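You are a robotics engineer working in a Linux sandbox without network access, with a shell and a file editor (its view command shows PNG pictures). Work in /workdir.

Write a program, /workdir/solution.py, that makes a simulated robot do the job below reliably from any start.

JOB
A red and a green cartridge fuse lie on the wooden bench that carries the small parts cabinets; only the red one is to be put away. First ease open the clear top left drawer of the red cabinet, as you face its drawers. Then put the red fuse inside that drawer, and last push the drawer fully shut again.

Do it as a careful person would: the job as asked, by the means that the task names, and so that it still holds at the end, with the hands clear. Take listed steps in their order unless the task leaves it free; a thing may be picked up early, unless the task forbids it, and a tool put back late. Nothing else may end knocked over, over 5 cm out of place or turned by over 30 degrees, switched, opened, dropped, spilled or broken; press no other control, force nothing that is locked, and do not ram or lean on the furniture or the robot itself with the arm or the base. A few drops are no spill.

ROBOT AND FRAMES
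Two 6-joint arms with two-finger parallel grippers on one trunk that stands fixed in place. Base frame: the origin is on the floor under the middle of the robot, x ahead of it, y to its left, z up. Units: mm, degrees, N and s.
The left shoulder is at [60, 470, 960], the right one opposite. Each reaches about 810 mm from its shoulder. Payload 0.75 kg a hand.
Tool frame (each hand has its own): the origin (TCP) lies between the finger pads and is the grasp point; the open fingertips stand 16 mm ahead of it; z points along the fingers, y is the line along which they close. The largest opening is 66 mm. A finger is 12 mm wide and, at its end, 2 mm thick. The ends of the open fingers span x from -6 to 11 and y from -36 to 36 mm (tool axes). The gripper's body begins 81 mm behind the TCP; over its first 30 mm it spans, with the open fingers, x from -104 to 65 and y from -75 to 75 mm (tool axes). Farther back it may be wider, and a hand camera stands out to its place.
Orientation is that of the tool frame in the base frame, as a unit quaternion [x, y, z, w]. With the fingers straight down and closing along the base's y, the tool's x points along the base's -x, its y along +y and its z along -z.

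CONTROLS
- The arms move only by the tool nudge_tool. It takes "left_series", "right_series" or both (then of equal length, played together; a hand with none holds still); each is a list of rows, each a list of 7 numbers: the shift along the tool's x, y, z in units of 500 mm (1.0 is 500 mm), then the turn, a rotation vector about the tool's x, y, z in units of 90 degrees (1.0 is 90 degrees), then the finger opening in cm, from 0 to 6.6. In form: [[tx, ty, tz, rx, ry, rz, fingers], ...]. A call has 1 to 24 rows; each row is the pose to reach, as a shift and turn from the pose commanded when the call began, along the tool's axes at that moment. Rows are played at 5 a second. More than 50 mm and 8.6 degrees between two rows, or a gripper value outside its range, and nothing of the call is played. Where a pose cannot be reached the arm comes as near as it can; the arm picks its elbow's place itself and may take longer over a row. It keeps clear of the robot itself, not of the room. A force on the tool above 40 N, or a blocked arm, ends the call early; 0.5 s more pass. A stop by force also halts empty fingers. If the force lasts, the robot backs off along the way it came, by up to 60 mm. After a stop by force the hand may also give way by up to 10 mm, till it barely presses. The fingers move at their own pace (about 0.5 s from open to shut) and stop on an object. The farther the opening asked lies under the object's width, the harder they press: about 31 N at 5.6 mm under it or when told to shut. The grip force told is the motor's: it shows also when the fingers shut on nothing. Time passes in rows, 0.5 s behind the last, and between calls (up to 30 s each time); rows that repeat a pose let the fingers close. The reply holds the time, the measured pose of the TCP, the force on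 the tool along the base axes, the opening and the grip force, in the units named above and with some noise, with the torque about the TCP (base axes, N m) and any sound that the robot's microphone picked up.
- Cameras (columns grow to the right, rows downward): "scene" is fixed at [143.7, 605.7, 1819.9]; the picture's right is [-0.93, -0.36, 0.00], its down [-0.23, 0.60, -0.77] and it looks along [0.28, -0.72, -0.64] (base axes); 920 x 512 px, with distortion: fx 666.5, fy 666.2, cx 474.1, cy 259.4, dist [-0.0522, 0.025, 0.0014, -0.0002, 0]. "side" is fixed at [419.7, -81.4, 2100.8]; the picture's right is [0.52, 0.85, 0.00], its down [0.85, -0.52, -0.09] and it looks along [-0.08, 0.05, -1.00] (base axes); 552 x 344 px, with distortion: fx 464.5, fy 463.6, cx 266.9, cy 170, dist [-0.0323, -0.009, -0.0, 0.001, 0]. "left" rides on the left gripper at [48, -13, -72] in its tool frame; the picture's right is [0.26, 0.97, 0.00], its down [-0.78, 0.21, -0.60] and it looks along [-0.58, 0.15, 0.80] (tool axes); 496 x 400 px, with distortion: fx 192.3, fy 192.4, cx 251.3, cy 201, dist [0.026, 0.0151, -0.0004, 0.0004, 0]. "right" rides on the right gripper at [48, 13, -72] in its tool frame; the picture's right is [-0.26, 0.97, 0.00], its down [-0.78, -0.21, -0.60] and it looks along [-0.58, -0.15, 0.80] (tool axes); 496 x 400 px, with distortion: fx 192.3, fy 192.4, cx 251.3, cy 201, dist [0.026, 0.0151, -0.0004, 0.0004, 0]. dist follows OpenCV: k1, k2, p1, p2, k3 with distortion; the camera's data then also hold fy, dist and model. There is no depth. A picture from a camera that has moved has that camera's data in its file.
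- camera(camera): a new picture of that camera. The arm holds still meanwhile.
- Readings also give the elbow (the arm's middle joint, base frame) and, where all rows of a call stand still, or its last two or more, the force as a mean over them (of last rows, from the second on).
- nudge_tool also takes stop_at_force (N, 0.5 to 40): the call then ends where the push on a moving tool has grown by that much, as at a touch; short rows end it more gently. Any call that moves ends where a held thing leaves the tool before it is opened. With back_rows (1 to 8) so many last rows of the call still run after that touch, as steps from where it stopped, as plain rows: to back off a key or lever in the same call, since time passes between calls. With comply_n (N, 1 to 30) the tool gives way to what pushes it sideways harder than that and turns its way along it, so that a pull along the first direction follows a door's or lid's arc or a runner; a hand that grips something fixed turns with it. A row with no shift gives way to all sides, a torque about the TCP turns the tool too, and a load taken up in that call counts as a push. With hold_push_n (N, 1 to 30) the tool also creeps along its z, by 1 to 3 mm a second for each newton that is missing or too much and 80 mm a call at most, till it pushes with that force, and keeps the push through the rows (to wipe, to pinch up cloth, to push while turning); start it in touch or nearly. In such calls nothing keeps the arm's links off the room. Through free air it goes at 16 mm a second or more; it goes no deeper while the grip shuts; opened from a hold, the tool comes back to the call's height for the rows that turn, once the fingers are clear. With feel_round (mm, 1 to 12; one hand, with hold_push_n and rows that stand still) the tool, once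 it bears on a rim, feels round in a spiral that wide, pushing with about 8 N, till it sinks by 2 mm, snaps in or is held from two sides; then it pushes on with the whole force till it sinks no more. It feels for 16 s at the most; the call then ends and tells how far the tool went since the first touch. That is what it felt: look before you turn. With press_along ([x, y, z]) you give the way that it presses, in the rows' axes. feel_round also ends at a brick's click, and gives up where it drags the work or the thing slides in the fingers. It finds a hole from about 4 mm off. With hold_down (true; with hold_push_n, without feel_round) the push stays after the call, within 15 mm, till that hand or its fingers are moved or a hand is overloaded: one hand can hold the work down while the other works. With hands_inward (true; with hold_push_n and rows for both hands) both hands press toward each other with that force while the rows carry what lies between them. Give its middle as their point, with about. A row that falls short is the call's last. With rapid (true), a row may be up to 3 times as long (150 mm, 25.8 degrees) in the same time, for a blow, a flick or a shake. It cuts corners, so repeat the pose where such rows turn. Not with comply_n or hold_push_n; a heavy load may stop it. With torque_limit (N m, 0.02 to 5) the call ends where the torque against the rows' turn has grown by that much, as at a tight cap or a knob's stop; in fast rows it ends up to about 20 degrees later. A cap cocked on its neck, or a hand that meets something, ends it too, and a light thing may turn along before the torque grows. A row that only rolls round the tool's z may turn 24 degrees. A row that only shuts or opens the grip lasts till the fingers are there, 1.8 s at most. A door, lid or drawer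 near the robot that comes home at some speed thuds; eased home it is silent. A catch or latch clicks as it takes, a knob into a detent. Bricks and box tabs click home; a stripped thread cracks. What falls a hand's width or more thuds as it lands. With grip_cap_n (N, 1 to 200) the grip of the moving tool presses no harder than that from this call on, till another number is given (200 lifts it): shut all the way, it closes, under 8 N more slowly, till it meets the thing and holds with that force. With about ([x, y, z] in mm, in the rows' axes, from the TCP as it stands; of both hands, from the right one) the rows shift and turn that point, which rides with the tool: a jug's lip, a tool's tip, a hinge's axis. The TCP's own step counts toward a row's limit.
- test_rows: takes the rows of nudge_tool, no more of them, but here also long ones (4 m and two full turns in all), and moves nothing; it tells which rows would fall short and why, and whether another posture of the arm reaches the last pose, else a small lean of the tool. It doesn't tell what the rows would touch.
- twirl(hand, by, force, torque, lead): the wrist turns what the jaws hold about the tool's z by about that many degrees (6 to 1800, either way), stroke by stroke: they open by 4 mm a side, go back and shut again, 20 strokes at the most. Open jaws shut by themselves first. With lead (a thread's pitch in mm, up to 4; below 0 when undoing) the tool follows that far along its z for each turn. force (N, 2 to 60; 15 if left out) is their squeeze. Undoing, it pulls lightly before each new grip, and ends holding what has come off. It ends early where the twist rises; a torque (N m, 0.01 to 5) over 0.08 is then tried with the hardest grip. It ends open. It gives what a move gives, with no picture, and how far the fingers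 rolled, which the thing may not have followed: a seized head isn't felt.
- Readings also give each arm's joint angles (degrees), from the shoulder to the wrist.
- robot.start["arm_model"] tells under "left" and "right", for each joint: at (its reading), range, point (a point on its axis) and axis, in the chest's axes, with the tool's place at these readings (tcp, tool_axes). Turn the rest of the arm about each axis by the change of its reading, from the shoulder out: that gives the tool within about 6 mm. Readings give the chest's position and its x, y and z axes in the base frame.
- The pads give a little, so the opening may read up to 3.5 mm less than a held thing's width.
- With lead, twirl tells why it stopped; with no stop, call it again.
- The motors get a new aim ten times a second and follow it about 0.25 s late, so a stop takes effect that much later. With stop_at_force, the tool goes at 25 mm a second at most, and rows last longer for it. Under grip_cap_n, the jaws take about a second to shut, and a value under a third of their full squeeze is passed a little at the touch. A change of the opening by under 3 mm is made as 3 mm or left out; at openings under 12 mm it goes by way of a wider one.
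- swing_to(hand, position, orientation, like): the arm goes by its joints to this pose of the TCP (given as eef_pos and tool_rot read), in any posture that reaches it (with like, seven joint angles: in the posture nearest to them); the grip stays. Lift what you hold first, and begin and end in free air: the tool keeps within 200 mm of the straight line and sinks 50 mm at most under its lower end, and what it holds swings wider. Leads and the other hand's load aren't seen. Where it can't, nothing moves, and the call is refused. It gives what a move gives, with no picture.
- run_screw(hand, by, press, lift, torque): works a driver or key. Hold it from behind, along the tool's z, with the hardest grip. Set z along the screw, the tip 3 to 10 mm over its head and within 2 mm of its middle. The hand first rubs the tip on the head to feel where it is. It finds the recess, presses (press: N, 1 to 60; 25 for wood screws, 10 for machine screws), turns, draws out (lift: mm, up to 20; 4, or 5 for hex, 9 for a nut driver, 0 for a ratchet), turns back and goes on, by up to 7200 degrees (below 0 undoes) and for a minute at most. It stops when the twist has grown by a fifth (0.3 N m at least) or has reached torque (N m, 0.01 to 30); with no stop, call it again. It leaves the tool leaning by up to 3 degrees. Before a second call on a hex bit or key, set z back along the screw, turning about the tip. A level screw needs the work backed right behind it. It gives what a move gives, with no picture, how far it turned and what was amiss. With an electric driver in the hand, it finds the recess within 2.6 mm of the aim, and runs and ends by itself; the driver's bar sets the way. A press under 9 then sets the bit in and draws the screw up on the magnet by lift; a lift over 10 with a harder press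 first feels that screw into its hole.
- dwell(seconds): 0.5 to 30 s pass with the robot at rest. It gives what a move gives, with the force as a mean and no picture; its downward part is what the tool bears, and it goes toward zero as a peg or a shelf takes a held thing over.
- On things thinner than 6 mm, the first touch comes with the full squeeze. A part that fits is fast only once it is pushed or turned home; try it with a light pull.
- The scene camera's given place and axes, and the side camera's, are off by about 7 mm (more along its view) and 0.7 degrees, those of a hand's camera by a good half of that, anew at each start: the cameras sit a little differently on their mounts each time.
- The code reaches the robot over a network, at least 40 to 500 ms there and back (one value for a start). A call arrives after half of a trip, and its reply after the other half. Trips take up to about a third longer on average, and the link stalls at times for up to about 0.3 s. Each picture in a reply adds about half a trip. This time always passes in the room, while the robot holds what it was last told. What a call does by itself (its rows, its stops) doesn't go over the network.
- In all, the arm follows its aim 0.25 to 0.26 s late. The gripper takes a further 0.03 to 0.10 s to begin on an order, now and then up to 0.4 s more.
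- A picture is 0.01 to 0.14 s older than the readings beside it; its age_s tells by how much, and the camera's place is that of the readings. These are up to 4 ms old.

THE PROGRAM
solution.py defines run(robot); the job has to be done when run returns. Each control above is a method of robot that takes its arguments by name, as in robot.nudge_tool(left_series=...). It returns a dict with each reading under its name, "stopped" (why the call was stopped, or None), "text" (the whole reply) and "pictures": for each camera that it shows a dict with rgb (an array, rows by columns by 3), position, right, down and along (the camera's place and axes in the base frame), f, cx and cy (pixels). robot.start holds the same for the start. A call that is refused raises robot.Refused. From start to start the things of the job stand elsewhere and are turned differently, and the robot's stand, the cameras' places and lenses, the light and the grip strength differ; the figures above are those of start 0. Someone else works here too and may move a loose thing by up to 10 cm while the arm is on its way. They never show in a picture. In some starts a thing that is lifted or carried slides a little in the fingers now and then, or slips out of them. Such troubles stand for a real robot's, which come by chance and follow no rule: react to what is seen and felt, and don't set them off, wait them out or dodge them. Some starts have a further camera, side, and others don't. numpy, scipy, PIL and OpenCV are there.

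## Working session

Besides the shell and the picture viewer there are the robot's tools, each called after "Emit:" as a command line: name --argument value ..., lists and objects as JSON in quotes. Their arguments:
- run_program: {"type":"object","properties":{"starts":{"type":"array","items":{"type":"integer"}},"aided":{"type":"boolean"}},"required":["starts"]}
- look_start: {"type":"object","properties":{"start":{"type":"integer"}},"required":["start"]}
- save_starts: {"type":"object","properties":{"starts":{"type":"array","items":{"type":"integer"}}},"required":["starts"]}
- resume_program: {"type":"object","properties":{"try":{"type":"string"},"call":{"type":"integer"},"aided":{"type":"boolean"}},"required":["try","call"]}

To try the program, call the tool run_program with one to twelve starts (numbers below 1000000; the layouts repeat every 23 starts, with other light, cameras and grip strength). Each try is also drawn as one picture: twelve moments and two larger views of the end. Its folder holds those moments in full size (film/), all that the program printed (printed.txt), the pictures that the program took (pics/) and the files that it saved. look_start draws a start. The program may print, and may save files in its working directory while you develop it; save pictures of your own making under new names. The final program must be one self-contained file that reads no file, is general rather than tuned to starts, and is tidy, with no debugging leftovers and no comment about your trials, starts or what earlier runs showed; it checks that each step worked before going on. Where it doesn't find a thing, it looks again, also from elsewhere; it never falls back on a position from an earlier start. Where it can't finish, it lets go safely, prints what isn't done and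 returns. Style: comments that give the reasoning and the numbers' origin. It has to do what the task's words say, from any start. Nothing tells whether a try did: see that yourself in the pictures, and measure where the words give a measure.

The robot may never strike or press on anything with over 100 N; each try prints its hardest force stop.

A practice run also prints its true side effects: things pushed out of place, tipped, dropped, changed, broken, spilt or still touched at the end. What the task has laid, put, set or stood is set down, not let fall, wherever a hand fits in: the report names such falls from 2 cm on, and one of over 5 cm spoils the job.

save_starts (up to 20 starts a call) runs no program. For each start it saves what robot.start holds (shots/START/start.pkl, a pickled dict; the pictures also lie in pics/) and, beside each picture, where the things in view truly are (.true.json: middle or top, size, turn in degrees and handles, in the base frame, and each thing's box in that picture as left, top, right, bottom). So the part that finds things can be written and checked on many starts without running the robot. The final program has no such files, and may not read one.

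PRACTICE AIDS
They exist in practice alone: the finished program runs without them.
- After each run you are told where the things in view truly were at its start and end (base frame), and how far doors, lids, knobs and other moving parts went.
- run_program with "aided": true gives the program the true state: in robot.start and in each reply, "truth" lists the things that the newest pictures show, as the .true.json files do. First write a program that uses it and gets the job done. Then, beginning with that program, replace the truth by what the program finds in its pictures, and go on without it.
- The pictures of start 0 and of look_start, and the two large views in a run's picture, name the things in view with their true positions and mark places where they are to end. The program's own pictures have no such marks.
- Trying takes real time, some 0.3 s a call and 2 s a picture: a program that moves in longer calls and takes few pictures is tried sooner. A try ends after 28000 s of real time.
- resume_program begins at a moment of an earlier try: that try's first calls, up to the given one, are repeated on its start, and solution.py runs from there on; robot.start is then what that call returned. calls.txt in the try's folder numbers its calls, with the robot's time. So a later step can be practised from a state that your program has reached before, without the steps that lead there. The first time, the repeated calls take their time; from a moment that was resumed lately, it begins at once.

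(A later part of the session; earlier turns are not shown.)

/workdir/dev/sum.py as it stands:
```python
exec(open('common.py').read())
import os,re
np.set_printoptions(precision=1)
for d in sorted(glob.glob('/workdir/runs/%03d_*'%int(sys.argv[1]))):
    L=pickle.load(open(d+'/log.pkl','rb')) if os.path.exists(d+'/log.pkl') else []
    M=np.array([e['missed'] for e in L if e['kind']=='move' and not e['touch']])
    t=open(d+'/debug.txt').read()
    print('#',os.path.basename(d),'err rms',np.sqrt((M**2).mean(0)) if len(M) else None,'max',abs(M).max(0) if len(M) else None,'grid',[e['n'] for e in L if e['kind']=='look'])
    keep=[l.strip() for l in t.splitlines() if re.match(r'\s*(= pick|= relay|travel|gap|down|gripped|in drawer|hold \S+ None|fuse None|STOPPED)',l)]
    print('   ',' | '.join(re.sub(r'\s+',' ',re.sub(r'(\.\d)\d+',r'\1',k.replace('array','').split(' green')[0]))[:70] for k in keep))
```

Emit:
run_program --starts '[121,123,126,128,132,133,134,137]'

```text
start 121: the program ran to its end; ended at 148 s after 62 calls; force stops 1, the hardest at 40 N; side effects: none; picture: runs/013_start121/film.png
truly, at the start (base frame, mm): top left connector cabinet drawer middle [613.0, -55.0, 1108.0], slid to 0.0 (shut 0.0, open 125.0); cartridge fuse middle [486.0, -82.0, 870.0], turned 158.0 degrees; wire nut middle [601.0, -363.0, 1103.0], turned 2.0 degrees; top left terminal cabinet drawer middle [613.0, 395.0, 1108.0], slid to 0.0 (shut 0.0, open 125.0); top right connector cabinet drawer middle [613.0, -346.0, 1108.0], slid to 0.0 (shut 0.0, open 125.0); wire nut middle [597.0, -363.0, 1030.0], turned -4.0 degrees; second left terminal cabinet drawer middle [613.0, 395.0, 1035.0], slid to 0.0 (shut 0.0, open 125.0); wire nut middle [595.0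, 316.0, 1030.0], turned 5.0 degrees; second right connector cabinet drawer middle [613.0, -346.0, 1035.0], slid to 0.0 (shut 0.0, open 125.0); top second terminal cabinet drawer middle [613.0, 298.0, 1108.0], slid to 0.0 (shut 0.0, open 125.0); third left terminal cabinet drawer middle [613.0, 395.0, 962.0], slid to 0.0 (shut 0.0, open 125.0); second second terminal cabinet drawer middle [613.0, 298.0, 1035.0], slid to 0.0 (shut 0.0, open 125.0); top third connector cabinet drawer middle [613.0, -249.0, 1108.0], slid to 0.0 (shut 0.0, open 125.0); third right connector cabinet drawer middle [613.0, -346.0, 962.0], slid to 0.0 (shut 0.0, open 125.0); second third connector cabinet drawer middle [613.0, -249.0, 1035.0], slid to 0.0 (shut 0.0, open 125.0); third second terminal cabinet drawer middle [613.0, 298.0, 962.0], slid to 0.0 (shut 0.0, open 125.0)
truly, at the end (base frame, mm): top left connector cabinet drawer middle [613.0, -55.0, 1108.0], slid to -0.0 (shut 0.0, open 125.0); cartridge fuse middle [597.0, -52.0, 1101.0], turned 177.0 degrees; top left terminal cabinet drawer middle [613.0, 395.0, 1108.0], slid to 0.0 (shut 0.0, open 125.0); top right connector cabinet drawer middle [613.0, -346.0, 1108.0], slid to 0.0 (shut 0.0, open 125.0); second left terminal cabinet drawer middle [613.0, 395.0, 1035.0], slid to 0.0 (shut 0.0, open 125.0); wire nut middle [595.0, 316.0, 1030.0], turned 5.0 degrees; second right connector cabinet drawer middle [613.0, -346.0, 1035.0], slid to 0.0 (shut 0.0, open 125.0); top second terminal cabinet drawer middle [613.0, 298.0, 1108.0], slid to 0.0 (shut 0.0, open 125.0); third left terminal cabinet drawer middle [613.0, 395.0, 962.0], slid to 0.0 (shut 0.0, open 125.0); second second terminal cabinet drawer middle [613.0,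 298.0, 1035.0], slid to 0.0 (shut 0.0, open 125.0); top third connector cabinet drawer middle [613.0, -249.0, 1108.0], slid to 0.0 (shut 0.0, open 125.0); third right connector cabinet drawer middle [613.0, -346.0, 962.0], slid to 0.0 (shut 0.0, open 125.0); second third connector cabinet drawer middle [613.0, -249.0, 1035.0], slid to 0.0 (shut 0.0, open 125.0); third second terminal cabinet drawer middle [613.0, 298.0, 962.0], slid to 0.0 (shut 0.0, open 125.0); top third terminal cabinet drawer middle [613.0, 201.0, 1108.0], slid to 0.0 (shut 0.0, open 125.0); bottom left terminal cabinet drawer middle [613.0, 395.0, 889.0], slid to 0.0 (shut 0.0, open 125.0)
truly, parts that move: top left connector cabinet drawer slides from 0 (shut) to 125 (open) mm: 0 at the start, 0 to 121.5 on the way, -0 at the end; top left terminal cabinet drawer slides from 0 (shut) to 125 (open) mm: 0 at the start, 0 to 0 on the way, 0 at the end; top right connector cabinet drawer slides from 0 (shut) to 125 (open) mm: 0 at the start, 0 to 0 on the way, 0 at the end; second left terminal cabinet drawer slides from 0 (shut) to 125 (open) mm: 0 at the start, 0 to 0 on the way, 0 at the end; second right connector cabinet drawer slides from 0 (shut) to 125 (open) mm: 0 at the start, 0 to 0 on the way, 0 at the end; top second terminal cabinet drawer slides from 0 (shut) to 125 (open) mm: 0 at the start, 0 to 0 on the way, 0 at the end; third left terminal cabinet drawer slides from 0 (shut) to 125 (open) mm: 0 at the start, 0 to 0 on the way, 0 at the end; second second terminal cabinet drawer slides from 0 (shut) to 125 (open) mm: 0 at the start, 0 to 0 on the way, 0 at the end
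  STOPPED stopped in row 4 (right hand): the force on the tool passed its limit at 40 N (the readings are from after the stop); the commanded pose is now the measured one [-21.   0.  -0.]

start 123: the program ran to its end; ended at 319 s after 127 calls; force stops 0; side effects: none; picture: runs/013_start123/film.png
truly, at the start (base frame, mm): top left connector cabinet drawer middle [563.0, -5.0, 1108.0], slid to 0.0 (shut 0.0, open 125.0); cartridge fuse middle [344.0, 351.0, 870.0], turned 29.0 degrees; top left terminal cabinet drawer middle [563.0, 445.0, 1108.0], slid to 0.0 (shut 0.0, open 125.0); second left terminal cabinet drawer middle [563.0, 445.0, 1035.0], slid to 0.0 (shut 0.0, open 125.0); top second terminal cabinet drawer middle [563.0, 348.0, 1108.0], slid to 0.0 (shut 0.0, open 125.0); wire nut middle [545.0, 366.0, 1030.0], turned 5.0 degrees; cartridge fuse middle [390.0, 403.0, 870.0], turned -180.0 degrees; second second terminal cabinet drawer middle [563.0, 348.0, 1035.0], slid to 0.0 (shut 0.0, open 125.0); top right connector cabinet drawer middle [563.0, -296.0, 1108.0], slid to 0.0 (shut 0.0, open 125.0); wire nut middle [562.0, 331.0, 1030.0], turned -2.0 degrees; third left terminal cabinet drawer middle [563.0, 445.0, 962.0], slid to 0.0 (shut 0.0, open 125.0); second right connector cabinet drawer middle [563.0, -296.0, 1035.0], slid to 0.0 (shut 0.0, open 125.0); top third terminal cabinet drawer middle [563.0, 251.0, 1108.0], slid to 0.0 (shut 0.0, open 125.0); third second terminal cabinet drawer middle [563.0, 348.0, 962.0], slid to 0.0 (shut 0.0, open 125.0); second third terminal cabinet drawer middle [563.0, 251.0, 1035.0], slid to 0.0 (shut 0.0, open 125.0); third right connector cabinet drawer middle [563.0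, -296.0, 962.0], slid to 0.0 (shut 0.0, open 125.0)
truly, at the end (base frame, mm): top left connector cabinet drawer middle [563.0, -5.0, 1108.0], slid to -0.0 (shut 0.0, open 125.0); cartridge fuse middle [547.0, 6.0, 1101.0], turned 0.0 degrees; top left terminal cabinet drawer middle [563.0, 445.0, 1108.0], slid to 0.0 (shut 0.0, open 125.0); second left terminal cabinet drawer middle [563.0, 445.0, 1035.0], slid to 0.0 (shut 0.0, open 125.0); top second terminal cabinet drawer middle [563.0, 348.0, 1108.0], slid to 0.0 (shut 0.0, open 125.0); cartridge fuse middle [390.0, 403.0, 870.0], turned -180.0 degrees; second second terminal cabinet drawer middle [563.0, 348.0, 1035.0], slid to 0.0 (shut 0.0, open 125.0); top right connector cabinet drawer middle [563.0, -296.0, 1108.0], slid to 0.0 (shut 0.0, open 125.0); third left terminal cabinet drawer middle [563.0, 445.0, 962.0], slid to 0.0 (shut 0.0, open 125.0); second right connector cabinet drawer middle [563.0, -296.0, 1035.0], slid to 0.0 (shut 0.0, open 125.0); top third terminal cabinet drawer middle [563.0, 251.0, 1108.0], slid to 0.0 (shut 0.0, open 125.0); third second terminal cabinet drawer middle [563.0, 348.0, 962.0], slid to 0.0 (shut 0.0, open 125.0); second third terminal cabinet drawer middle [563.0, 251.0, 1035.0], slid to 0.0 (shut 0.0, open 125.0); bottom left terminal cabinet drawer middle [563.0, 445.0, 889.0], slid to 0.0 (shut 0.0, open 125.0); third right connector cabinet drawer middle [563.0, -296.0, 962.0], slid to 0.0 (shut 0.0, open 125.0); top third connector cabinet drawer middle [563.0, -199.0, 1108.0], slid to 0.0 (shut 0.0, open 125.0)
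truly, parts that move: top left connector cabinet drawer slides from 0 (shut) to 125 (open) mm: 0 at the start, 0 to 123 on the way, -0 at the end; top left terminal cabinet drawer slides from 0 (shut) to 125 (open) mm: 0 at the start, 0 to 0 on the way, 0 at the end; second left terminal cabinet drawer slides from 0 (shut) to 125 (open) mm: 0 at the start, 0 to 0 on the way, 0 at the end; top second terminal cabinet drawer slides from 0 (shut) to 125 (open) mm: 0 at the start, 0 to 0 on the way, 0 at the end; second second terminal cabinet drawer slides from 0 (shut) to 125 (open) mm: 0 at the start, 0 to 0 on the way, 0 at the end; top right connector cabinet drawer slides from 0 (shut) to 125 (open) mm: 0 at the start, 0 to 0 on the way, 0 at the end; third left terminal cabinet drawer slides from 0 (shut) to 125 (open) mm: 0 at the start, 0 to 0 on the way, 0 at the end; second right connector cabinet drawer slides from 0 (shut) to 125 (open) mm: 0 at the start, 0 to 0 on the way, 0 at the end

start 126: the program ran to its end; ended at 251 s after 94 calls; force stops 0; side effects: none; picture: runs/013_start126/film.png
truly, at the start (base frame, mm): top left connector cabinet drawer middle [563.0, -55.0, 1108.0], slid to 0.0 (shut 0.0, open 125.0); cartridge fuse middle [324.0, 169.0, 870.0], turned -54.0 degrees; top left terminal cabinet drawer middle [563.0, 395.0, 1108.0], slid to 0.0 (shut 0.0, open 125.0); wire nut middle [551.0, -363.0, 1103.0], turned 2.0 degrees; top right connector cabinet drawer middle [563.0, -346.0, 1108.0], slid to 0.0 (shut 0.0, open 125.0); wire nut middle [547.0, -363.0, 1030.0], turned -4.0 degrees; second left terminal cabinet drawer middle [563.0, 395.0, 1035.0], slid to 0.0 (shut 0.0, open 125.0); second right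 connector cabinet drawer middle [563.0, -346.0, 1035.0], slid to 0.0 (shut 0.0, open 125.0); top second terminal cabinet drawer middle [563.0, 298.0, 1108.0], slid to 0.0 (shut 0.0, open 125.0); cartridge fuse middle [390.0, 340.0, 870.0], turned -180.0 degrees; third left terminal cabinet drawer middle [563.0, 395.0, 962.0], slid to 0.0 (shut 0.0, open 125.0); second second terminal cabinet drawer middle [563.0, 298.0, 1035.0], slid to 0.0 (shut 0.0, open 125.0); top third connector cabinet drawer middle [563.0, -249.0, 1108.0], slid to 0.0 (shut 0.0, open 125.0); third right connector cabinet drawer middle [563.0, -346.0, 962.0], slid to 0.0 (shut 0.0, open 125.0); second third connector cabinet drawer middle [563.0, -249.0, 1035.0], slid to 0.0 (shut 0.0, open 125.0); wire nut middle [550.0, -232.0, 1030.0], turned 2.0 degrees
truly, at the end (base frame, mm): top left connector cabinet drawer middle [563.0, -55.0, 1108.0], slid to -0.0 (shut 0.0, open 125.0); cartridge fuse middle [558.0, -51.0, 1101.0], turned -179.0 degrees; top left terminal cabinet drawer middle [563.0, 395.0, 1108.0], slid to 0.0 (shut 0.0, open 125.0); top right connector cabinet drawer middle [563.0, -346.0, 1108.0], slid to 0.0 (shut 0.0, open 125.0); second left terminal cabinet drawer middle [563.0, 395.0, 1035.0], slid to 0.0 (shut 0.0, open 125.0); second right connector cabinet drawer middle [563.0, -346.0, 1035.0], slid to 0.0 (shut 0.0, open 125.0); top second terminal cabinet drawer middle [563.0, 298.0, 1108.0], slid to 0.0 (shut 0.0, open 125.0); cartridge fuse middle [390.0, 340.0, 870.0], turned -180.0 degrees; third left terminal cabinet drawer middle [563.0, 395.0, 962.0], slid to 0.0 (shut 0.0, open 125.0); second second terminal cabinet drawer middle [563.0, 298.0, 1035.0],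 slid to 0.0 (shut 0.0, open 125.0); top third connector cabinet drawer middle [563.0, -249.0, 1108.0], slid to 0.0 (shut 0.0, open 125.0); third right connector cabinet drawer middle [563.0, -346.0, 962.0], slid to 0.0 (shut 0.0, open 125.0); second third connector cabinet drawer middle [563.0, -249.0, 1035.0], slid to 0.0 (shut 0.0, open 125.0); third second terminal cabinet drawer middle [563.0, 298.0, 962.0], slid to 0.0 (shut 0.0, open 125.0); top third terminal cabinet drawer middle [563.0, 201.0, 1108.0], slid to 0.0 (shut 0.0, open 125.0); bottom left terminal cabinet drawer middle [563.0, 395.0, 889.0], slid to 0.0 (shut 0.0, open 125.0)
truly, parts that move: top left connector cabinet drawer slides from 0 (shut) to 125 (open) mm: 0 at the start, 0 to 120.5 on the way, -0 at the end; top left terminal cabinet drawer slides from 0 (shut) to 125 (open) mm: 0 at the start, 0 to 0 on the way, 0 at the end; top right connector cabinet drawer slides from 0 (shut) to 125 (open) mm: 0 at the start, 0 to 0 on the way, 0 at the end; second left terminal cabinet drawer slides from 0 (shut) to 125 (open) mm: 0 at the start, 0 to 0 on the way, 0 at the end; second right connector cabinet drawer slides from 0 (shut) to 125 (open) mm: 0 at the start, 0 to 0 on the way, 0 at the end; top second terminal cabinet drawer slides from 0 (shut) to 125 (open) mm: 0 at the start, 0 to 0 on the way, 0 at the end; third left terminal cabinet drawer slides from 0 (shut) to 125 (open) mm: 0 at the start, 0 to 0 on the way, 0 at the end; second second terminal cabinet drawer slides from 0 (shut) to 125 (open) mm: 0 at the start, 0 to 0 on the way, 0 at the end

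start 128: the program ran to its end; ended at 284 s after 113 calls; force stops 0; side effects: none; picture: runs/013_start128/film.png
truly, at the start (base frame, mm): top left connector cabinet drawer middle [563.0, -5.0, 1108.0], slid to 0.0 (shut 0.0, open 125.0); cartridge fuse middle [402.0, 162.0, 870.0], turned 170.0 degrees; top left terminal cabinet drawer middle [563.0, 445.0, 1108.0], slid to 0.0 (shut 0.0, open 125.0); second left terminal cabinet drawer middle [563.0, 445.0, 1035.0], slid to 0.0 (shut 0.0, open 125.0); top second terminal cabinet drawer middle [563.0, 348.0, 1108.0], slid to 0.0 (shut 0.0, open 125.0); wire nut middle [545.0, 366.0, 1030.0], turned 5.0 degrees; cartridge fuse middle [390.0, 404.0, 870.0], turned -180.0 degrees; second second terminal cabinet drawer middle [563.0, 348.0, 1035.0], slid to 0.0 (shut 0.0, open 125.0); top right connector cabinet drawer middle [563.0, -296.0, 1108.0], slid to 0.0 (shut 0.0, open 125.0); third left terminal cabinet drawer middle [563.0, 445.0, 962.0], slid to 0.0 (shut 0.0, open 125.0); second right connector cabinet drawer middle [563.0, -296.0, 1035.0], slid to 0.0 (shut 0.0, open 125.0); top third terminal cabinet drawer middle [563.0, 251.0, 1108.0], slid to 0.0 (shut 0.0, open 125.0); third second terminal cabinet drawer middle [563.0, 348.0, 962.0], slid to 0.0 (shut 0.0, open 125.0); second third terminal cabinet drawer middle [563.0, 251.0, 1035.0], slid to 0.0 (shut 0.0, open 125.0); wire nut middle [551.0, 234.0, 1030.0], turned -1.0 degrees; third right connector cabinet drawer middle [563.0, -296.0, 962.0], slid to 0.0 (shut 0.0, open 125.0)
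truly, at the end (base frame, mm): top left connector cabinet drawer middle [563.0, -5.0, 1108.0], slid to -0.0 (shut 0.0, open 125.0); cartridge fuse middle [556.0, -1.0, 1101.0], turned -164.0 degrees; top left terminal cabinet drawer middle [563.0, 445.0, 1108.0], slid to 0.0 (shut 0.0, open 125.0); second left terminal cabinet drawer middle [563.0, 445.0, 1035.0], slid to 0.0 (shut 0.0, open 125.0); top second terminal cabinet drawer middle [563.0, 348.0, 1108.0], slid to 0.0 (shut 0.0, open 125.0); cartridge fuse middle [390.0, 404.0, 870.0], turned -180.0 degrees; second second terminal cabinet drawer middle [563.0, 348.0, 1035.0], slid to 0.0 (shut 0.0, open 125.0); top right connector cabinet drawer middle [563.0, -296.0, 1108.0], slid to 0.0 (shut 0.0, open 125.0); third left terminal cabinet drawer middle [563.0, 445.0, 962.0], slid to 0.0 (shut 0.0, open 125.0); second right connector cabinet drawer middle [563.0, -296.0, 1035.0], slid to 0.0 (shut 0.0, open 125.0); top third terminal cabinet drawer middle [563.0, 251.0, 1108.0], slid to 0.0 (shut 0.0, open 125.0); third second terminal cabinet drawer middle [563.0, 348.0, 962.0], slid to 0.0 (shut 0.0, open 125.0); second third terminal cabinet drawer middle [563.0, 251.0, 1035.0], slid to 0.0 (shut 0.0, open 125.0); third right connector cabinet drawer middle [563.0, -296.0, 962.0], slid to 0.0 (shut 0.0, open 125.0); bottom left terminal cabinet drawer middle [563.0, 445.0, 889.0], slid to 0.0 (shut 0.0, open 125.0); top third connector cabinet drawer middle [563.0, -199.0, 1108.0], slid to 0.0 (shut 0.0, open 125.0)
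truly, parts that move: top left connector cabinet drawer slides from 0 (shut) to 125 (open) mm: 0 at the start, 0 to 120.2 on the way, -0 at the end; top left terminal cabinet drawer slides from 0 (shut) to 125 (open) mm: 0 at the start, 0 to 0 on the way, 0 at the end; second left terminal cabinet drawer slides from 0 (shut) to 125 (open) mm: 0 at the start, 0 to 0 on the way, 0 at the end; top second terminal cabinet drawer slides from 0 (shut) to 125 (open) mm: 0 at the start, 0 to 0 on the way, 0 at the end; second second terminal cabinet drawer slides from 0 (shut) to 125 (open) mm: 0 at the start, 0 to 0 on the way, 0 at the end; top right connector cabinet drawer slides from 0 (shut) to 125 (open) mm: 0 at the start, 0 to 0 on the way, 0 at the end; third left terminal cabinet drawer slides from 0 (shut) to 125 (open) mm: 0 at the start, 0 to 0 on the way, 0 at the end; second right connector cabinet drawer slides from 0 (shut) to 125 (open) mm: 0 at the start, 0 to 0 on the way, 0 at the end

start 132: the program ran to its end; ended at 152 s after 61 calls; force stops 1, the hardest at 40 N; side effects: none; picture: runs/013_start132/film.png
truly, at the start (base frame, mm): top left connector cabinet drawer middle [663.0, -55.0, 1108.0], slid to 0.0 (shut 0.0, open 125.0); cartridge fuse middle [464.0, -110.0, 870.0], turned -15.0 degrees; wire nut middle [651.0, -363.0, 1103.0], turned 2.0 degrees; top left terminal cabinet drawer middle [663.0, 395.0, 1108.0], slid to 0.0 (shut 0.0, open 125.0); wire nut middle [653.0, -328.0, 1103.0], turned 3.0 degrees; wire nut middle [647.0, -363.0, 1030.0], turned -4.0 degrees; top right connector cabinet drawer middle [663.0, -346.0, 1108.0], slid to 0.0 (shut 0.0, open 125.0); second left terminal cabinet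 drawer middle [663.0, 395.0, 1035.0], slid to 0.0 (shut 0.0, open 125.0); wire nut middle [645.0, 316.0, 1030.0], turned 5.0 degrees; second right connector cabinet drawer middle [663.0, -346.0, 1035.0], slid to 0.0 (shut 0.0, open 125.0); top second terminal cabinet drawer middle [663.0, 298.0, 1108.0], slid to 0.0 (shut 0.0, open 125.0); wire nut middle [660.0, -329.0, 1030.0], turned -5.0 degrees; third left terminal cabinet drawer middle [663.0, 395.0, 962.0], slid to 0.0 (shut 0.0, open 125.0); second second terminal cabinet drawer middle [663.0, 298.0, 1035.0], slid to 0.0 (shut 0.0, open 125.0); top third connector cabinet drawer middle [663.0, -249.0, 1108.0], slid to 0.0 (shut 0.0, open 125.0); third right connector cabinet drawer middle [663.0, -346.0, 962.0], slid to 0.0 (shut 0.0, open 125.0)
truly, at the end (base frame, mm): top left connector cabinet drawer middle [663.0, -55.0, 1108.0], slid to -0.0 (shut 0.0, open 125.0); cartridge fuse middle [666.0, -49.0, 1101.0], turned -3.0 degrees; top left terminal cabinet drawer middle [663.0, 395.0, 1108.0], slid to 0.0 (shut 0.0, open 125.0); top right connector cabinet drawer middle [663.0, -346.0, 1108.0], slid to 0.0 (shut 0.0, open 125.0); second left terminal cabinet drawer middle [663.0, 395.0, 1035.0], slid to 0.0 (shut 0.0, open 125.0); wire nut middle [645.0, 316.0, 1030.0], turned 5.0 degrees; second right connector cabinet drawer middle [663.0, -346.0, 1035.0], slid to 0.0 (shut 0.0, open 125.0); top second terminal cabinet drawer middle [663.0, 298.0, 1108.0], slid to 0.0 (shut 0.0, open 125.0); third left terminal cabinet drawer middle [663.0, 395.0, 962.0], slid to 0.0 (shut 0.0, open 125.0); second second terminal cabinet drawer middle [663.0, 298.0, 1035.0], slid to 0.0 (shut 0.0, open 125.0);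 top third connector cabinet drawer middle [663.0, -249.0, 1108.0], slid to 0.0 (shut 0.0, open 125.0); third right connector cabinet drawer middle [663.0, -346.0, 962.0], slid to 0.0 (shut 0.0, open 125.0); second third connector cabinet drawer middle [663.0, -249.0, 1035.0], slid to 0.0 (shut 0.0, open 125.0); wire nut middle [662.0, 316.0, 957.0], turned 4.0 degrees; third second terminal cabinet drawer middle [663.0, 298.0, 962.0], slid to 0.0 (shut 0.0, open 125.0)
truly, parts that move: top left connector cabinet drawer slides from 0 (shut) to 125 (open) mm: 0 at the start, 0 to 120.5 on the way, -0 at the end; top left terminal cabinet drawer slides from 0 (shut) to 125 (open) mm: 0 at the start, 0 to 0 on the way, 0 at the end; top right connector cabinet drawer slides from 0 (shut) to 125 (open) mm: 0 at the start, 0 to 0 on the way, 0 at the end; second left terminal cabinet drawer slides from 0 (shut) to 125 (open) mm: 0 at the start, 0 to 0 on the way, 0 at the end; second right connector cabinet drawer slides from 0 (shut) to 125 (open) mm: 0 at the start, 0 to 0 on the way, 0 at the end; top second terminal cabinet drawer slides from 0 (shut) to 125 (open) mm: 0 at the start, 0 to 0 on the way, 0 at the end; third left terminal cabinet drawer slides from 0 (shut) to 125 (open) mm: 0 at the start, 0 to 0 on the way, 0 at the end; second second terminal cabinet drawer slides from 0 (shut) to 125 (open) mm: 0 at the start, 0 to 0 on the way, 0 at the end
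  STOPPED stopped in row 3 (right hand): the force on the tool passed its limit at 40 N (the readings are from after the stop); the commanded pose is now the measured one [-22.   1.  -0.]

start 133: the program ran to its end; ended at 162 s after 62 calls; force stops 0; side effects: none; picture: runs/013_start133/film.png
truly, at the start (base frame, mm): top left connector cabinet drawer middle [613.0, -55.0, 1108.0], slid to 0.0 (shut 0.0, open 125.0); cartridge fuse middle [404.0, 28.0, 870.0], turned 154.0 degrees; wire nut middle [601.0, -363.0, 1103.0], turned 2.0 degrees; top left terminal cabinet drawer middle [613.0, 395.0, 1108.0], slid to 0.0 (shut 0.0, open 125.0); wire nut middle [603.0, -328.0, 1103.0], turned 3.0 degrees; top right connector cabinet drawer middle [613.0, -346.0, 1108.0], slid to 0.0 (shut 0.0, open 125.0); wire nut middle [597.0, -363.0, 1030.0], turned -4.0 degrees; second left terminal cabinet drawer middle [613.0, 395.0, 1035.0], slid to 0.0 (shut 0.0, open 125.0); second right connector cabinet drawer middle [613.0, -346.0, 1035.0], slid to 0.0 (shut 0.0, open 125.0); top second terminal cabinet drawer middle [613.0, 298.0, 1108.0], slid to 0.0 (shut 0.0, open 125.0); wire nut middle [610.0, -329.0, 1030.0], turned -5.0 degrees; third left terminal cabinet drawer middle [613.0, 395.0, 962.0], slid to 0.0 (shut 0.0, open 125.0); second second terminal cabinet drawer middle [613.0, 298.0, 1035.0], slid to 0.0 (shut 0.0, open 125.0); top third connector cabinet drawer middle [613.0, -249.0, 1108.0], slid to 0.0 (shut 0.0, open 125.0); third right connector cabinet drawer middle [613.0, -346.0, 962.0], slid to 0.0 (shut 0.0, open 125.0); second third connector cabinet drawer middle [613.0, -249.0, 1035.0], slid to 0.0 (shut 0.0,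 open 125.0)
truly, at the end (base frame, mm): top left connector cabinet drawer middle [613.0, -55.0, 1108.0], slid to -0.0 (shut 0.0, open 125.0); cartridge fuse middle [608.0, -75.0, 1101.0], turned -178.0 degrees; top left terminal cabinet drawer middle [613.0, 395.0, 1108.0], slid to 0.0 (shut 0.0, open 125.0); top right connector cabinet drawer middle [613.0, -346.0, 1108.0], slid to 0.0 (shut 0.0, open 125.0); second left terminal cabinet drawer middle [613.0, 395.0, 1035.0], slid to 0.0 (shut 0.0, open 125.0); second right connector cabinet drawer middle [613.0, -346.0, 1035.0], slid to 0.0 (shut 0.0, open 125.0); top second terminal cabinet drawer middle [613.0, 298.0, 1108.0], slid to 0.0 (shut 0.0, open 125.0); third left terminal cabinet drawer middle [613.0, 395.0, 962.0], slid to 0.0 (shut 0.0, open 125.0); second second terminal cabinet drawer middle [613.0, 298.0, 1035.0], slid to 0.0 (shut 0.0, open 125.0); top third connector cabinet drawer middle [613.0, -249.0, 1108.0], slid to 0.0 (shut 0.0, open 125.0); third right connector cabinet drawer middle [613.0, -346.0, 962.0], slid to 0.0 (shut 0.0, open 125.0); second third connector cabinet drawer middle [613.0, -249.0, 1035.0], slid to 0.0 (shut 0.0, open 125.0); third second terminal cabinet drawer middle [613.0, 298.0, 962.0], slid to 0.0 (shut 0.0, open 125.0); top third terminal cabinet drawer middle [613.0, 201.0, 1108.0], slid to 0.0 (shut 0.0, open 125.0); bottom left terminal cabinet drawer middle [613.0, 395.0, 889.0], slid to 0.0 (shut 0.0, open 125.0); third third connector cabinet drawer middle [613.0, -249.0, 962.0], slid to 0.0 (shut 0.0, open 125.0)
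truly, parts that move: top left connector cabinet drawer slides from 0 (shut) to 125 (open) mm: 0 at the start, 0 to 122.2 on the way, -0 at the end; top left terminal cabinet drawer slides from 0 (shut) to 125 (open) mm: 0 at the start, 0 to 0 on the way, 0 at the end; top right connector cabinet drawer slides from 0 (shut) to 125 (open) mm: 0 at the start, 0 to 0 on the way, 0 at the end; second left terminal cabinet drawer slides from 0 (shut) to 125 (open) mm: 0 at the start, 0 to 0 on the way, 0 at the end; second right connector cabinet drawer slides from 0 (shut) to 125 (open) mm: 0 at the start, 0 to 0 on the way, 0 at the end; top second terminal cabinet drawer slides from 0 (shut) to 125 (open) mm: 0 at the start, 0 to 0 on the way, 0 at the end; third left terminal cabinet drawer slides from 0 (shut) to 125 (open) mm: 0 at the start, 0 to 0 on the way, 0 at the end; second second terminal cabinet drawer slides from 0 (shut) to 125 (open) mm: 0 at the start, 0 to 0 on the way, 0 at the end

start 134: the program ran to its end; ended at 292 s after 122 calls; force stops 1, the hardest at 40 N; side effects: none; picture: runs/013_start134/film.png
truly, at the start (base frame, mm): top left connector cabinet drawer middle [663.0, -55.0, 1108.0], slid to 0.0 (shut 0.0, open 125.0); cartridge fuse middle [418.0, 192.0, 870.0], turned 93.0 degrees; cartridge fuse middle [490.0, 365.0, 870.0], turned -180.0 degrees; wire nut middle [651.0, -363.0, 1103.0], turned 2.0 degrees; top left terminal cabinet drawer middle [663.0, 395.0, 1108.0], slid to 0.0 (shut 0.0, open 125.0); wire nut middle [653.0, -328.0, 1103.0], turned 3.0 degrees; wire nut middle [647.0, -363.0, 1030.0], turned -4.0 degrees; top right connector cabinet drawer middle [663.0, -346.0, 1108.0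], slid to 0.0 (shut 0.0, open 125.0); second left terminal cabinet drawer middle [663.0, 395.0, 1035.0], slid to 0.0 (shut 0.0, open 125.0); second right connector cabinet drawer middle [663.0, -346.0, 1035.0], slid to 0.0 (shut 0.0, open 125.0); top second terminal cabinet drawer middle [663.0, 298.0, 1108.0], slid to 0.0 (shut 0.0, open 125.0); wire nut middle [660.0, -329.0, 1030.0], turned -5.0 degrees; third left terminal cabinet drawer middle [663.0, 395.0, 962.0], slid to 0.0 (shut 0.0, open 125.0); second second terminal cabinet drawer middle [663.0, 298.0, 1035.0], slid to 0.0 (shut 0.0, open 125.0); top third connector cabinet drawer middle [663.0, -249.0, 1108.0], slid to 0.0 (shut 0.0, open 125.0); third right connector cabinet drawer middle [663.0, -346.0, 962.0], slid to 0.0 (shut 0.0, open 125.0)
truly, at the end (base frame, mm): top left connector cabinet drawer middle [663.0, -55.0, 1108.0], slid to -0.0 (shut 0.0, open 125.0); cartridge fuse middle [661.0, -45.0, 1101.0], turned 3.0 degrees; cartridge fuse middle [490.0, 365.0, 870.0], turned -180.0 degrees; top left terminal cabinet drawer middle [663.0, 395.0, 1108.0], slid to 0.0 (shut 0.0, open 125.0); top right connector cabinet drawer middle [663.0, -346.0, 1108.0], slid to 0.0 (shut 0.0, open 125.0); second left terminal cabinet drawer middle [663.0, 395.0, 1035.0], slid to 0.0 (shut 0.0, open 125.0); second right connector cabinet drawer middle [663.0, -346.0, 1035.0], slid to 0.0 (shut 0.0, open 125.0); top second terminal cabinet drawer middle [663.0, 298.0, 1108.0], slid to 0.0 (shut 0.0, open 125.0); second second terminal cabinet drawer middle [663.0, 298.0, 1035.0], slid to 0.0 (shut 0.0, open 125.0); third left terminal cabinet drawer middle [663.0, 395.0, 962.0], slid to 0.0 (shut 0.0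, open 125.0); top third connector cabinet drawer middle [663.0, -249.0, 1108.0], slid to 0.0 (shut 0.0, open 125.0); third right connector cabinet drawer middle [663.0, -346.0, 962.0], slid to 0.0 (shut 0.0, open 125.0); second third connector cabinet drawer middle [663.0, -249.0, 1035.0], slid to 0.0 (shut 0.0, open 125.0); third second terminal cabinet drawer middle [663.0, 298.0, 962.0], slid to 0.0 (shut 0.0, open 125.0)
truly, parts that move: top left connector cabinet drawer slides from 0 (shut) to 125 (open) mm: 0 at the start, 0 to 121.1 on the way, -0 at the end; top left terminal cabinet drawer slides from 0 (shut) to 125 (open) mm: 0 at the start, 0 to 0 on the way, 0 at the end; top right connector cabinet drawer slides from 0 (shut) to 125 (open) mm: 0 at the start, 0 to 0 on the way, 0 at the end; second left terminal cabinet drawer slides from 0 (shut) to 125 (open) mm: 0 at the start, 0 to 0 on the way, 0 at the end; second right connector cabinet drawer slides from 0 (shut) to 125 (open) mm: 0 at the start, 0 to 0 on the way, 0 at the end; top second terminal cabinet drawer slides from 0 (shut) to 125 (open) mm: 0 at the start, 0 to 0 on the way, 0 at the end; third left terminal cabinet drawer slides from 0 (shut) to 125 (open) mm: 0 at the start, 0 to 0 on the way, 0 at the end; second second terminal cabinet drawer slides from 0 (shut) to 125 (open) mm: 0 at the start, 0 to 0 on the way, 0 at the end
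  LOST at [-102.  284. -200.]
  STOPPED stopped in row 6 (left hand): the held thing left the tool; the commanded pose is now the measured one [-102.  284. -200.]
  STOPPED stopped in row 3 (right hand): the force on the tool passed its limit at 40 N (the readings are from after the stop); the commanded pose is now the measured one [-21.   2.  -3.]

start 137: the program ran to its end; ended at 234 s after 95 calls; force stops 2, the hardest at 40 N; side effects: none; picture: runs/013_start137/film.png
truly, at the start (base frame, mm): top left connector cabinet drawer middle [613.0, -55.0, 1108.0], slid to 0.0 (shut 0.0, open 125.0); cartridge fuse middle [496.0, 50.0, 870.0], turned 56.0 degrees; wire nut middle [601.0, -363.0, 1103.0], turned 2.0 degrees; top left terminal cabinet drawer middle [613.0, 395.0, 1108.0], slid to 0.0 (shut 0.0, open 125.0); top right connector cabinet drawer middle [613.0, -346.0, 1108.0], slid to 0.0 (shut 0.0, open 125.0); wire nut middle [597.0, -363.0, 1030.0], turned -4.0 degrees; second left terminal cabinet drawer middle [613.0, 395.0, 1035.0], slid to 0.0 (shut 0.0, open 125.0); second right connector cabinet drawer middle [613.0, -346.0, 1035.0], slid to 0.0 (shut 0.0, open 125.0); top second terminal cabinet drawer middle [613.0, 298.0, 1108.0], slid to 0.0 (shut 0.0, open 125.0); third left terminal cabinet drawer middle [613.0, 395.0, 962.0], slid to 0.0 (shut 0.0, open 125.0); second second terminal cabinet drawer middle [613.0, 298.0, 1035.0], slid to 0.0 (shut 0.0, open 125.0); top third connector cabinet drawer middle [613.0, -249.0, 1108.0], slid to 0.0 (shut 0.0, open 125.0); third right connector cabinet drawer middle [613.0, -346.0, 962.0], slid to 0.0 (shut 0.0, open 125.0); second third connector cabinet drawer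 middle [613.0, -249.0, 1035.0], slid to 0.0 (shut 0.0, open 125.0); wire nut middle [600.0, -232.0, 1030.0], turned 2.0 degrees; third second terminal cabinet drawer middle [613.0, 298.0, 962.0], slid to 0.0 (shut 0.0, open 125.0)
truly, at the end (base frame, mm): top left connector cabinet drawer middle [613.0, -55.0, 1108.0], slid to -0.0 (shut 0.0, open 125.0); cartridge fuse middle [591.0, -60.0, 1101.0], turned -10.0 degrees; top left terminal cabinet drawer middle [613.0, 395.0, 1108.0], slid to 0.0 (shut 0.0, open 125.0); top right connector cabinet drawer middle [613.0, -346.0, 1108.0], slid to 0.0 (shut 0.0, open 125.0); second left terminal cabinet drawer middle [613.0, 395.0, 1035.0], slid to 0.0 (shut 0.0, open 125.0); second right connector cabinet drawer middle [613.0, -346.0, 1035.0], slid to 0.0 (shut 0.0, open 125.0); top second terminal cabinet drawer middle [613.0, 298.0, 1108.0], slid to 0.0 (shut 0.0, open 125.0); third left terminal cabinet drawer middle [613.0, 395.0, 962.0], slid to 0.0 (shut 0.0, open 125.0); second second terminal cabinet drawer middle [613.0, 298.0, 1035.0], slid to 0.0 (shut 0.0, open 125.0); top third connector cabinet drawer middle [613.0, -249.0, 1108.0], slid to 0.0 (shut 0.0, open 125.0); third right connector cabinet drawer middle [613.0, -346.0, 962.0], slid to 0.0 (shut 0.0, open 125.0); second third connector cabinet drawer middle [613.0, -249.0, 1035.0], slid to 0.0 (shut 0.0, open 125.0); third second terminal cabinet drawer middle [613.0, 298.0, 962.0], slid to 0.0 (shut 0.0, open 125.0); top third terminal cabinet drawer middle [613.0, 201.0, 1108.0], slid to 0.0 (shut 0.0, open 125.0); bottom left terminal cabinet drawer middle [613.0, 395.0, 889.0], slid to 0.0 (shut 0.0, open 125.0); cartridge fuse middle [440.0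, 187.0, 870.0], turned -180.0 degrees
truly, parts that move: top left connector cabinet drawer slides from 0 (shut) to 125 (open) mm: 0 at the start, 0 to 119.3 on the way, -0 at the end; top left terminal cabinet drawer slides from 0 (shut) to 125 (open) mm: 0 at the start, 0 to 0 on the way, 0 at the end; top right connector cabinet drawer slides from 0 (shut) to 125 (open) mm: 0 at the start, 0 to 0 on the way, 0 at the end; second left terminal cabinet drawer slides from 0 (shut) to 125 (open) mm: 0 at the start, 0 to 0 on the way, 0 at the end; second right connector cabinet drawer slides from 0 (shut) to 125 (open) mm: 0 at the start, 0 to 0 on the way, 0 at the end; top second terminal cabinet drawer slides from 0 (shut) to 125 (open) mm: 0 at the start, 0 to 0 on the way, 0 at the end; third left terminal cabinet drawer slides from 0 (shut) to 125 (open) mm: 0 at the start, 0 to 0 on the way, 0 at the end; second second terminal cabinet drawer slides from 0 (shut) to 125 (open) mm: 0 at the start, 0 to 0 on the way, 0 at the end
  STOPPED stopped in row 3 (right hand): the force on the tool passed its limit at 40 N (the readings are from after the stop); the commanded pose is now the measured one [-61.   7.  11.]
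  STOPPED stopped in row 3 (right hand): the force on the tool passed its limit at 40 N (the readings are from after the stop); the commanded pose is now the measured one [-62.   5.  17.]
```

```bash
cd /workdir/dev; python sum.py 13 | cut -c1-900; for s in 121 132 134 133; do echo "## $s"; sed -n '/== shut/,$p' ../runs/013_start$s/debug.txt | grep -v route | cut -c1-110 | tail -9; done; echo; grep -n -B12 -A8 STOPPED ../runs/013_start137/debug.txt | cut -c1-140
```

```text
# 013_start121 err rms [0.5 0.6 3.8] max [1.1 0.9 7.5] grid [222, 45, 0, 102, 25, 32, 35, 36, 50, 93, 71, 0, 0]
    travel 2.5 122.1 2.5 | fuse None [(0.4, 0.1, True)] | = pick right True [ -41.2 0.4 -249.1] [339.5 42.4 3.8] | gripped 16.6 [0.2 0.7 1.3] | down [-0.1 -1.6 -2. ] | in drawer (([-65.8, 6.5, -20.9]), 10) [(0.5, 0.4, True)] | STOPPED stopped in row 4 (right hand): the force on the tool passed it | gap 2.9 True
# 013_start123 err rms [1.  1.4 3.9] max [ 2.9  2.7 10.5] grid [258, 144, 119, 257, 68, 0, 0, 112, 0, 57, 0, 0, 45, 45, 39, 88, 84, 65, 90, 69, 92, 69, 0, 0]
    fuse None [] | travel 2.7 122.7 2.5 | = pick left False [-151.6 357.5 -247.6] [30.9 24.4 -1. ] | gripped 16.6 [ 2.4 -0.8 0.8] | = relay to [-112. 94.9 -243.7] [22. 24.4 1.6] | = pick right True [-104.1 73.1 -252.7] [26.8 38. 0. ] | gripped 16.6 [0.6 1.2 3.7] | down [ 0.2 2.3 -2.8] | in drawer None [(0.8, 0.8, True)] | in drawer None [(0.8, 0.8, True)] | in drawer None [(0.8, 0.8, True)] | in drawer (([-62.5, 10.5, -26.5]), 1) [(0.8, 0.9, True)] | gap 1.3 True
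# 013_start126 err rms [0.5 0.7 1.4] max [0.9 1.6 3. ] grid [252, 137, 112, 138, 150, 0, 0, 94, 0, 89, 0, 0, 27, 0, 41, 154, 141, 92, 87]
    fuse None [] | travel 3.2 120.6 2.5 | = pick left False [-169.5 206.8 -247.6] [125.9 20.9 -0.9] | gripped 16.6 [ 1.2 -0.9 2.8] | = relay to [-115.6 150.1 -242.9] [35.9 20. 0. ] | = pick right True [-104.1 152. -250.3] [36.8 38. 0. ] | gripped 16.6 [0.1 1.3 0. ] | down [-0.4 -0.5 1.1] | in drawer (([-52.8, 2.1, -23.5]), 1) [(0.8, 0.5, True)] | gap -1.0 True
# 013_start128 err rms [0.5 1.  2.4] max [ 1.4  4.3 11.4] grid [219, 41, 0, 258, 95, 0, 141, 44, 0, 0, 61, 0, 79, 0, 0, 30, 39, 0, 66, 64, 35, 71, 57, 0, 0]
    fuse None [(0.9, 0.4, False)] | travel 2.6 120.4 2.6 | = pick left False [ -90.4 163.4 -248.6] [-8.1 24. -0.4] | fuse None [(0.9, 0.8, True)] | fuse None [(0.9, 0.8, True)] | fuse None [(0.2, 0.3, True)] | = pick left False [-137.3 231.1 -249.8] [344.7 26.3 1. ] | gripped 16.4 [ 0.4 -1.6 2. ] | = relay to [-116.3 -13.3 -243.4] [338. 22.7 0.9] | = pick right True [-105.3 -32.7 -250.1] [340.1 38. 0. ] | gripped 16.4 [ 0.2 0.9 -0.2] | down [ 0.1 0.1 -1.8] | in drawer None [(0.4, 0.3, True)] | in drawer None [(0.4, 0.3, True)] | in drawer None [(0.4, 0.3, True)] | in drawer (([-53. , 3.6, -24.7]), 16) [(0.8, 0.9, True)] | gap 1.3 True
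# 013_start132 err rms [1.2 1.1 3.4] max [ 3.8  1.9 10.1] grid [190, 56, 39, 90, 0, 0, 39, 51, 42, 96, 86, 58, 90, 75, 0, 27]
    travel 3.6 120.5 2.8 | fuse None [(0.7, 0.0, True)] | = pick right True [-111.8 -62.9 -247.7] [345.4 38. 0. ] | gripped 16.8 [0.8 1.1 3.3] | down [ 0.1 1. -2. ] | in drawer None [(0.5, 0.1, True)] | in drawer None [(0.3, 0.1, True)] | in drawer None [(0.4, 0.4, True)] | in drawer (([-43.1, 4.8, -24. ]), -2) [(0.8, 0.8, True)] | STOPPED stopped in row 3 (right hand): the force on the tool passed it | gap 2.0 True
# 013_start133 err rms [0.6 1.2 2.9] max [1.8 2.1 7.8] grid [239, 142, 127, 105, 0, 27, 47, 29, 52, 162, 148, 107, 97]
    travel 3.1 121.8 2.8 | = pick right True [-120.2 65.8 -246. ] [-26.4 38.7 2.9] | gripped 16.7 [-0.1 1.4 3.1] | down [ 0.2 0.1 -1.2] | in drawer (([-66. , 6.8, -25.2]), 1) [(0.6, 0.5, True)] | gap -0.0 True
# 013_start134 err rms [0.6 1.3 2.3] max [1.7 2.9 4.7] grid [198, 56, 53, 161, 200, 162, 0, 0, 0, 83, 0, 0, 123, 0, 37, 0, 0, 0, 32, 45, 36, 86, 91, 34, 37]
    fuse None [(0.5, 0.3, False)] | travel 3.1 121.8 2.7 | fuse None [(0.8, 0.0, True)] | fuse None [(0.9, 0.7, True)] | = pick left False [-172.6 241.4 -249.9] [95.4 21. -0.7] | gripped 16.3 [-0.2 -1. 0.6] | STOPPED stopped in row 6 (left hand): the held thing left the tool; th | = pick left False [-100.2 287.6 -244.2] [79.1 24.3 -5.8] | gripped 16.7 [ 0.1 -0.7 0.3] | = relay to [-119.7 112.1 -240.6] [42.2 22.5 -6. ] | = pick right True [-113.7 115.8 -251.7] [38.8 38. 0. ] | gripped 18.9 [0.7 0.6 2.1] | down [ 0.8 2.6 -3.3] | in drawer (([-47.4, 8.4, -22.6]), -177) [(0.9, 0.3, True)] | STOPPED stopped in row 3 (right hand): the force on the tool passed it | gap 2.4 True
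# 013_start137 err rms [0.6 0.7 1.2] max [1.3 1.6 3.4] grid [252, 145, 121, 83, 0, 28, 111, 0, 34, 0, 0, 25, 53, 50, 87, 92, 55, 152, 141, 107, 100]
    travel 2.7 119.3 2.6 | = pick right False [ -52.3 88. -247.3] [ 48. 40.2 -22.3] | gripped 15.6 [0.2 1.7 4.5] | = relay to [-120.8 20.3 -238.8] [ 54.4 40.1 -13.7] | = pick right True [-102.4 -4.5 -249.5] [52.9 38.2 0.2] | gripped 18.7 [0.5 1.4 2.8] | STOPPED stopped in row 3 (right hand): the force on the tool passed it | down [-1.1 -0.1 2.8] | STOPPED stopped in row 3 (right hand): the force on the tool passed it | in drawer None [(0.4, 0.4, True)] | in drawer None [(0.4, 0.4, True)] | in drawer None [(0.4, 0.4, True)] | in drawer (([-69.5, -6.2, -21.2]), 170) [(0.8, 0.2, True)] | gap 0.0 True
## 121
  look 10 right 71 at [-170.9   -0.5   -0.1] jump [-0.2  0.1  0.2] [ 0.  -0.2 -0.1] off [ 0.2  0.3  0.2 -0.7  
    move T [-39.6   0.2  -2. ] err [-0.6  0.3 -1.8] trim [ 0.3 -0.4 -1.5] [-1.  1. -1.]
  look 11 right None at [-40.6  -0.8  -2.6] jump [0. 0. 0.] [0. 0. 0.] off [ 0.2  0.3  0.2 -0.7  1.6  4.1]
    move T [-21.8  -0.3  -0.9] err [-0.8 -0.3 -1. ] trim [ 0.3 -0.4 -1.5] [-1.  1. -1.]
    move T [-20.7  -0.1  -0.3] err [-2.2 -0.2 -0.5] trim [ 0.3 -0.4 -1.5] [-1.  1. -1.]
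  STOPPED stopped in row 4 (right hand): the force on the tool passed its limit  [-20.8   0.   -0.4]
  look 12 right None at [-22.   -1.3  -1.2] jump [0. 0. 0.] [0. 0. 0.] off [ 0.2  0.3  0.2 -0.7  1.6  4.1]
  gap 2.9962893684571554 True
    move T [-71.3  -0.    0.5] err [ 0.6 -0.1  0.5] trim [0. 0. 0.] [ 1. -1.  1.]
## 132
  look 12 right 90 at [-200.6    0.1   -1.8] jump [-1.8  1.  -5.9] [-0.4  0.3 -0.1] off [-0.4  0.8  0.   4.   
  look 13 right 75 at [-167.4    0.6    0. ] jump [0.  0.2 0.5] [ 0.1 -0.1 -0.1] off [-0.3  0.8 -0.1  4.   3.1
    move T [-39.5   1.1  -1.6] err [-0.5  1.1 -1.6] trim [ 0.1  0.4 -0.6] [-1.  1. -1.]
  look 14 right None at [-39.1   0.6  -1.4] jump [0. 0. 0.] [0. 0. 0.] off [-0.3  0.8 -0.1  4.   3.1 -0.5]
    move T [-22.1   0.3  -0.3] err [-1.   0.3 -0.2] trim [ 0.1  0.4 -0.6] [-1.  1. -1.]
  STOPPED stopped in row 3 (right hand): the force on the tool passed its limit  [-22.    0.8  -0.1]
  look 15 right 27 at [-21.1  -1.6   3.1] jump [ 0.5 -2.1  3.1] [ 0.5 -0.9 -1.2] off [ 0.   1.  -0.6  3.4  4.8
  gap 2.0846182571223153 True
    move T [-71.2   0.4  -0. ] err [-0.1  0.4 -0.1] trim [0. 0. 0.] [ 1. -1.  1.]
## 134
    move  [-169.3    0.1    3.3] err [-0.5  0.6  3.2] trim [-0.9  1.6 -2. ] [0. 0. 0.]
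    move T [-39.8   1.1  -6.1] err [-0.8  1.1 -6.2] trim [-0.7  1.3 -3.2] [-1.  1. -1.]
  look 23 right 34 at [-40.   -0.3  -5.6] jump [-0.4 -0.9  0.5] [-0.2 -0.5  0.1] off [-0.1  0.5 -0.7 -0.1  0.7
    move T [-21.5   0.2  -5.2] err [-0.5  0.1 -5.3] trim [-0.7  1.3 -3.2] [-1.  1. -1.]
    move T [-20.7   1.9  -3.2] err [-2.2  1.9 -3.2] trim [-0.7  1.3 -3.2] [-1.  1. -1.]
  STOPPED stopped in row 3 (right hand): the force on the tool passed its limit  [-20.9   2.3  -3.3]
  look 24 right 37 at [-21.5   3.3  -3.7] jump [-0.3  1.3 -0.2] [ 0.  -0.1  0.1] off [ 0.   0.5 -0.7 -0.2  0.7
  gap 2.460676852534789 True
    move T [-71.2   0.1   2.6] err [0.3 0.1 2.6] trim [0. 0. 0.] [ 1. -1.  1.]
## 133
    move T [-39.5  -0.5  -1.2] err [-0.5 -0.4 -1.1] trim [ 0.3 -0.6 -0.3] [-1.  1. -1.]
  look 11 right 107 at [-38.1  -2.4  -1.9] jump [ 3.2 -0.4 -0.6] [-0.3  0.  -0.3] off [-0.6  0.6 -0.6  2.5  0.
    move T [-20.9   1.1  -2.2] err [ 0.1  1.2 -2.1] trim [ 0.3 -0.6 -0.3] [-1.  1. -1.]
    move T [-17.7   0.2  -1.5] err [ 0.8  0.2 -1.4] trim [ 0.3 -0.6 -0.3] [-1.  1. -1.]
    move T [-16.9  -0.2  -1.2] err [-0.9 -0.2 -1.2] trim [ 0.3 -0.6 -0.3] [-1.  1. -1.]
    move T [-16.7   0.2  -1.1] err [-3.1  0.1 -1.2] trim [ 0.3 -0.6 -0.3] [-1.  1. -1.]
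  look 12 right 97 at [-18.9  -1.9  -0.3] jump [-0.4 -0.2  1.1] [ 0.1 -0.1  0.1] off [-0.6  0.5 -0.6  2.3  0.2
  gap -0.05165480323182692 True
    move T [-69.2   0.2   0.4] err [-0.3  0.1  0. ] trim [ 0.3 -0.6 -0.3] [ 1. -1.  1.]

58-  look 10 right None at [-111.1  -18.1 -194. ] jump [0. 0. 0.] [0. 0. 0.] off [-0.2 -0.8  0.4  1.  -1.3  1.4]
59-  hold 18.7 (array([-10.9,  -0.7,  -1.8]), array([49.8,  2.4, 27.6])) [(0.9, 0.84, True)]
60-  drawer plan right [-50.5  10.3  -9.4] [ 9.8 39.1  3.5] cost 36 gap 3.4 strain 0.0 fall 7.1
61-    route 1 gaps 44 22 22 bend 19 dq [   9.     9.   -60.4  -43.8   42.8 -301.3] minx -111
62-  look 11 right 25 at [-47.8   6.7  76.8] jump [ 4.2 -1.8 -3.4] [-0.3  0.6  0. ] off [-0.9 -0.5  0.5  1.8 -1.3  0.8]
63-  hold 18.7 (array([-17.9,  -0.4,   8.9]), array([52.7, -0.1, 21.7])) [(0.78, 0.97, True)]
64-  drawer plan right [-59.6   6.8   8.7] [ 8.1 40.8  2.5] cost 45 gap 4.8 strain 0.0 fall 12.3
65-    move T [-59.9   7.4  33.9] err [-0.6  1.  -0.8] trim [-0.2  0.6 -0.2] [-1.  1. -1.]
66-  look 12 right 53 at [-58.2   6.   33.2] jump [ 0.2 -0.  -1.2] [-0.1  0.2  0.1] off [-1.  -0.5  0.5  2.1 -1.3  0.6]
67-  hold 18.7 (array([-17.8,  -0.6,   8.9]), array([52. , -0.4, 23.3])) [(0.8, 0.99, True)]
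68-    move T [-61.3   6.3  23.1] err [-1.5 -0.3  1.5] trim [-0.2  0.6 -0.2] [-1.  1.  1.]
69-    move T [-60.2   8.   10.4] err [-0.6  1.3 -3.2] trim [-0.2  0.6 -0.2] [-1.  1. -1.]
70:  STOPPED stopped in row 3 (right hand): the force on the tool passed its limit  [-60.5   7.1  11.1]
71-  down [-1.1 -0.1  2.8]
72:  STOPPED stopped in row 3 (right hand): the force on the tool passed its limit  [-62.    5.4  17.3]
73-  look 13 right 50 at [-60.5   3.7  17.4] jump [ 0.2 -0.1 -0.7] [-0.2  0.  -0. ] off [-0.9 -0.4  0.6  2.  -1.2  0.6]
74-  in drawer None [(0.43, 0.49, True)]
75-    route 1 gaps -23 -23 72 bend 8 dq [  6.7 -10.5   7.6 -13.7  -6.9   6.1] minx -105
76-  look 14 right 87 at [-99.6   2.3 113.2] jump [-0.9  0.2  1.3] [0.3 0.1 0.1] off [-0.9 -0.4  0.3  2.3 -1.2  0.6]
77-  in drawer None [(0.43, 0.49, True)]
78-    route 0 gaps 75 75 79 bend 0 dq [  0.4  16.8 -31.1   1.5  11.3  -9.4] minx -100
79-    move  [-85.8  32.9  69.3] err [-1.3 -0.4  3.4] trim [ 0.4  0.3 -0.6] [ 1.  1. -1.]
80-  look 15 right 92 at [-85.6  31.3  70.1] jump [-0.9 -0.4  0.2] [ 0.3  0.1 -0.1] off [-0.8 -0.3 -0.   2.3 -0.9  0.8]
```

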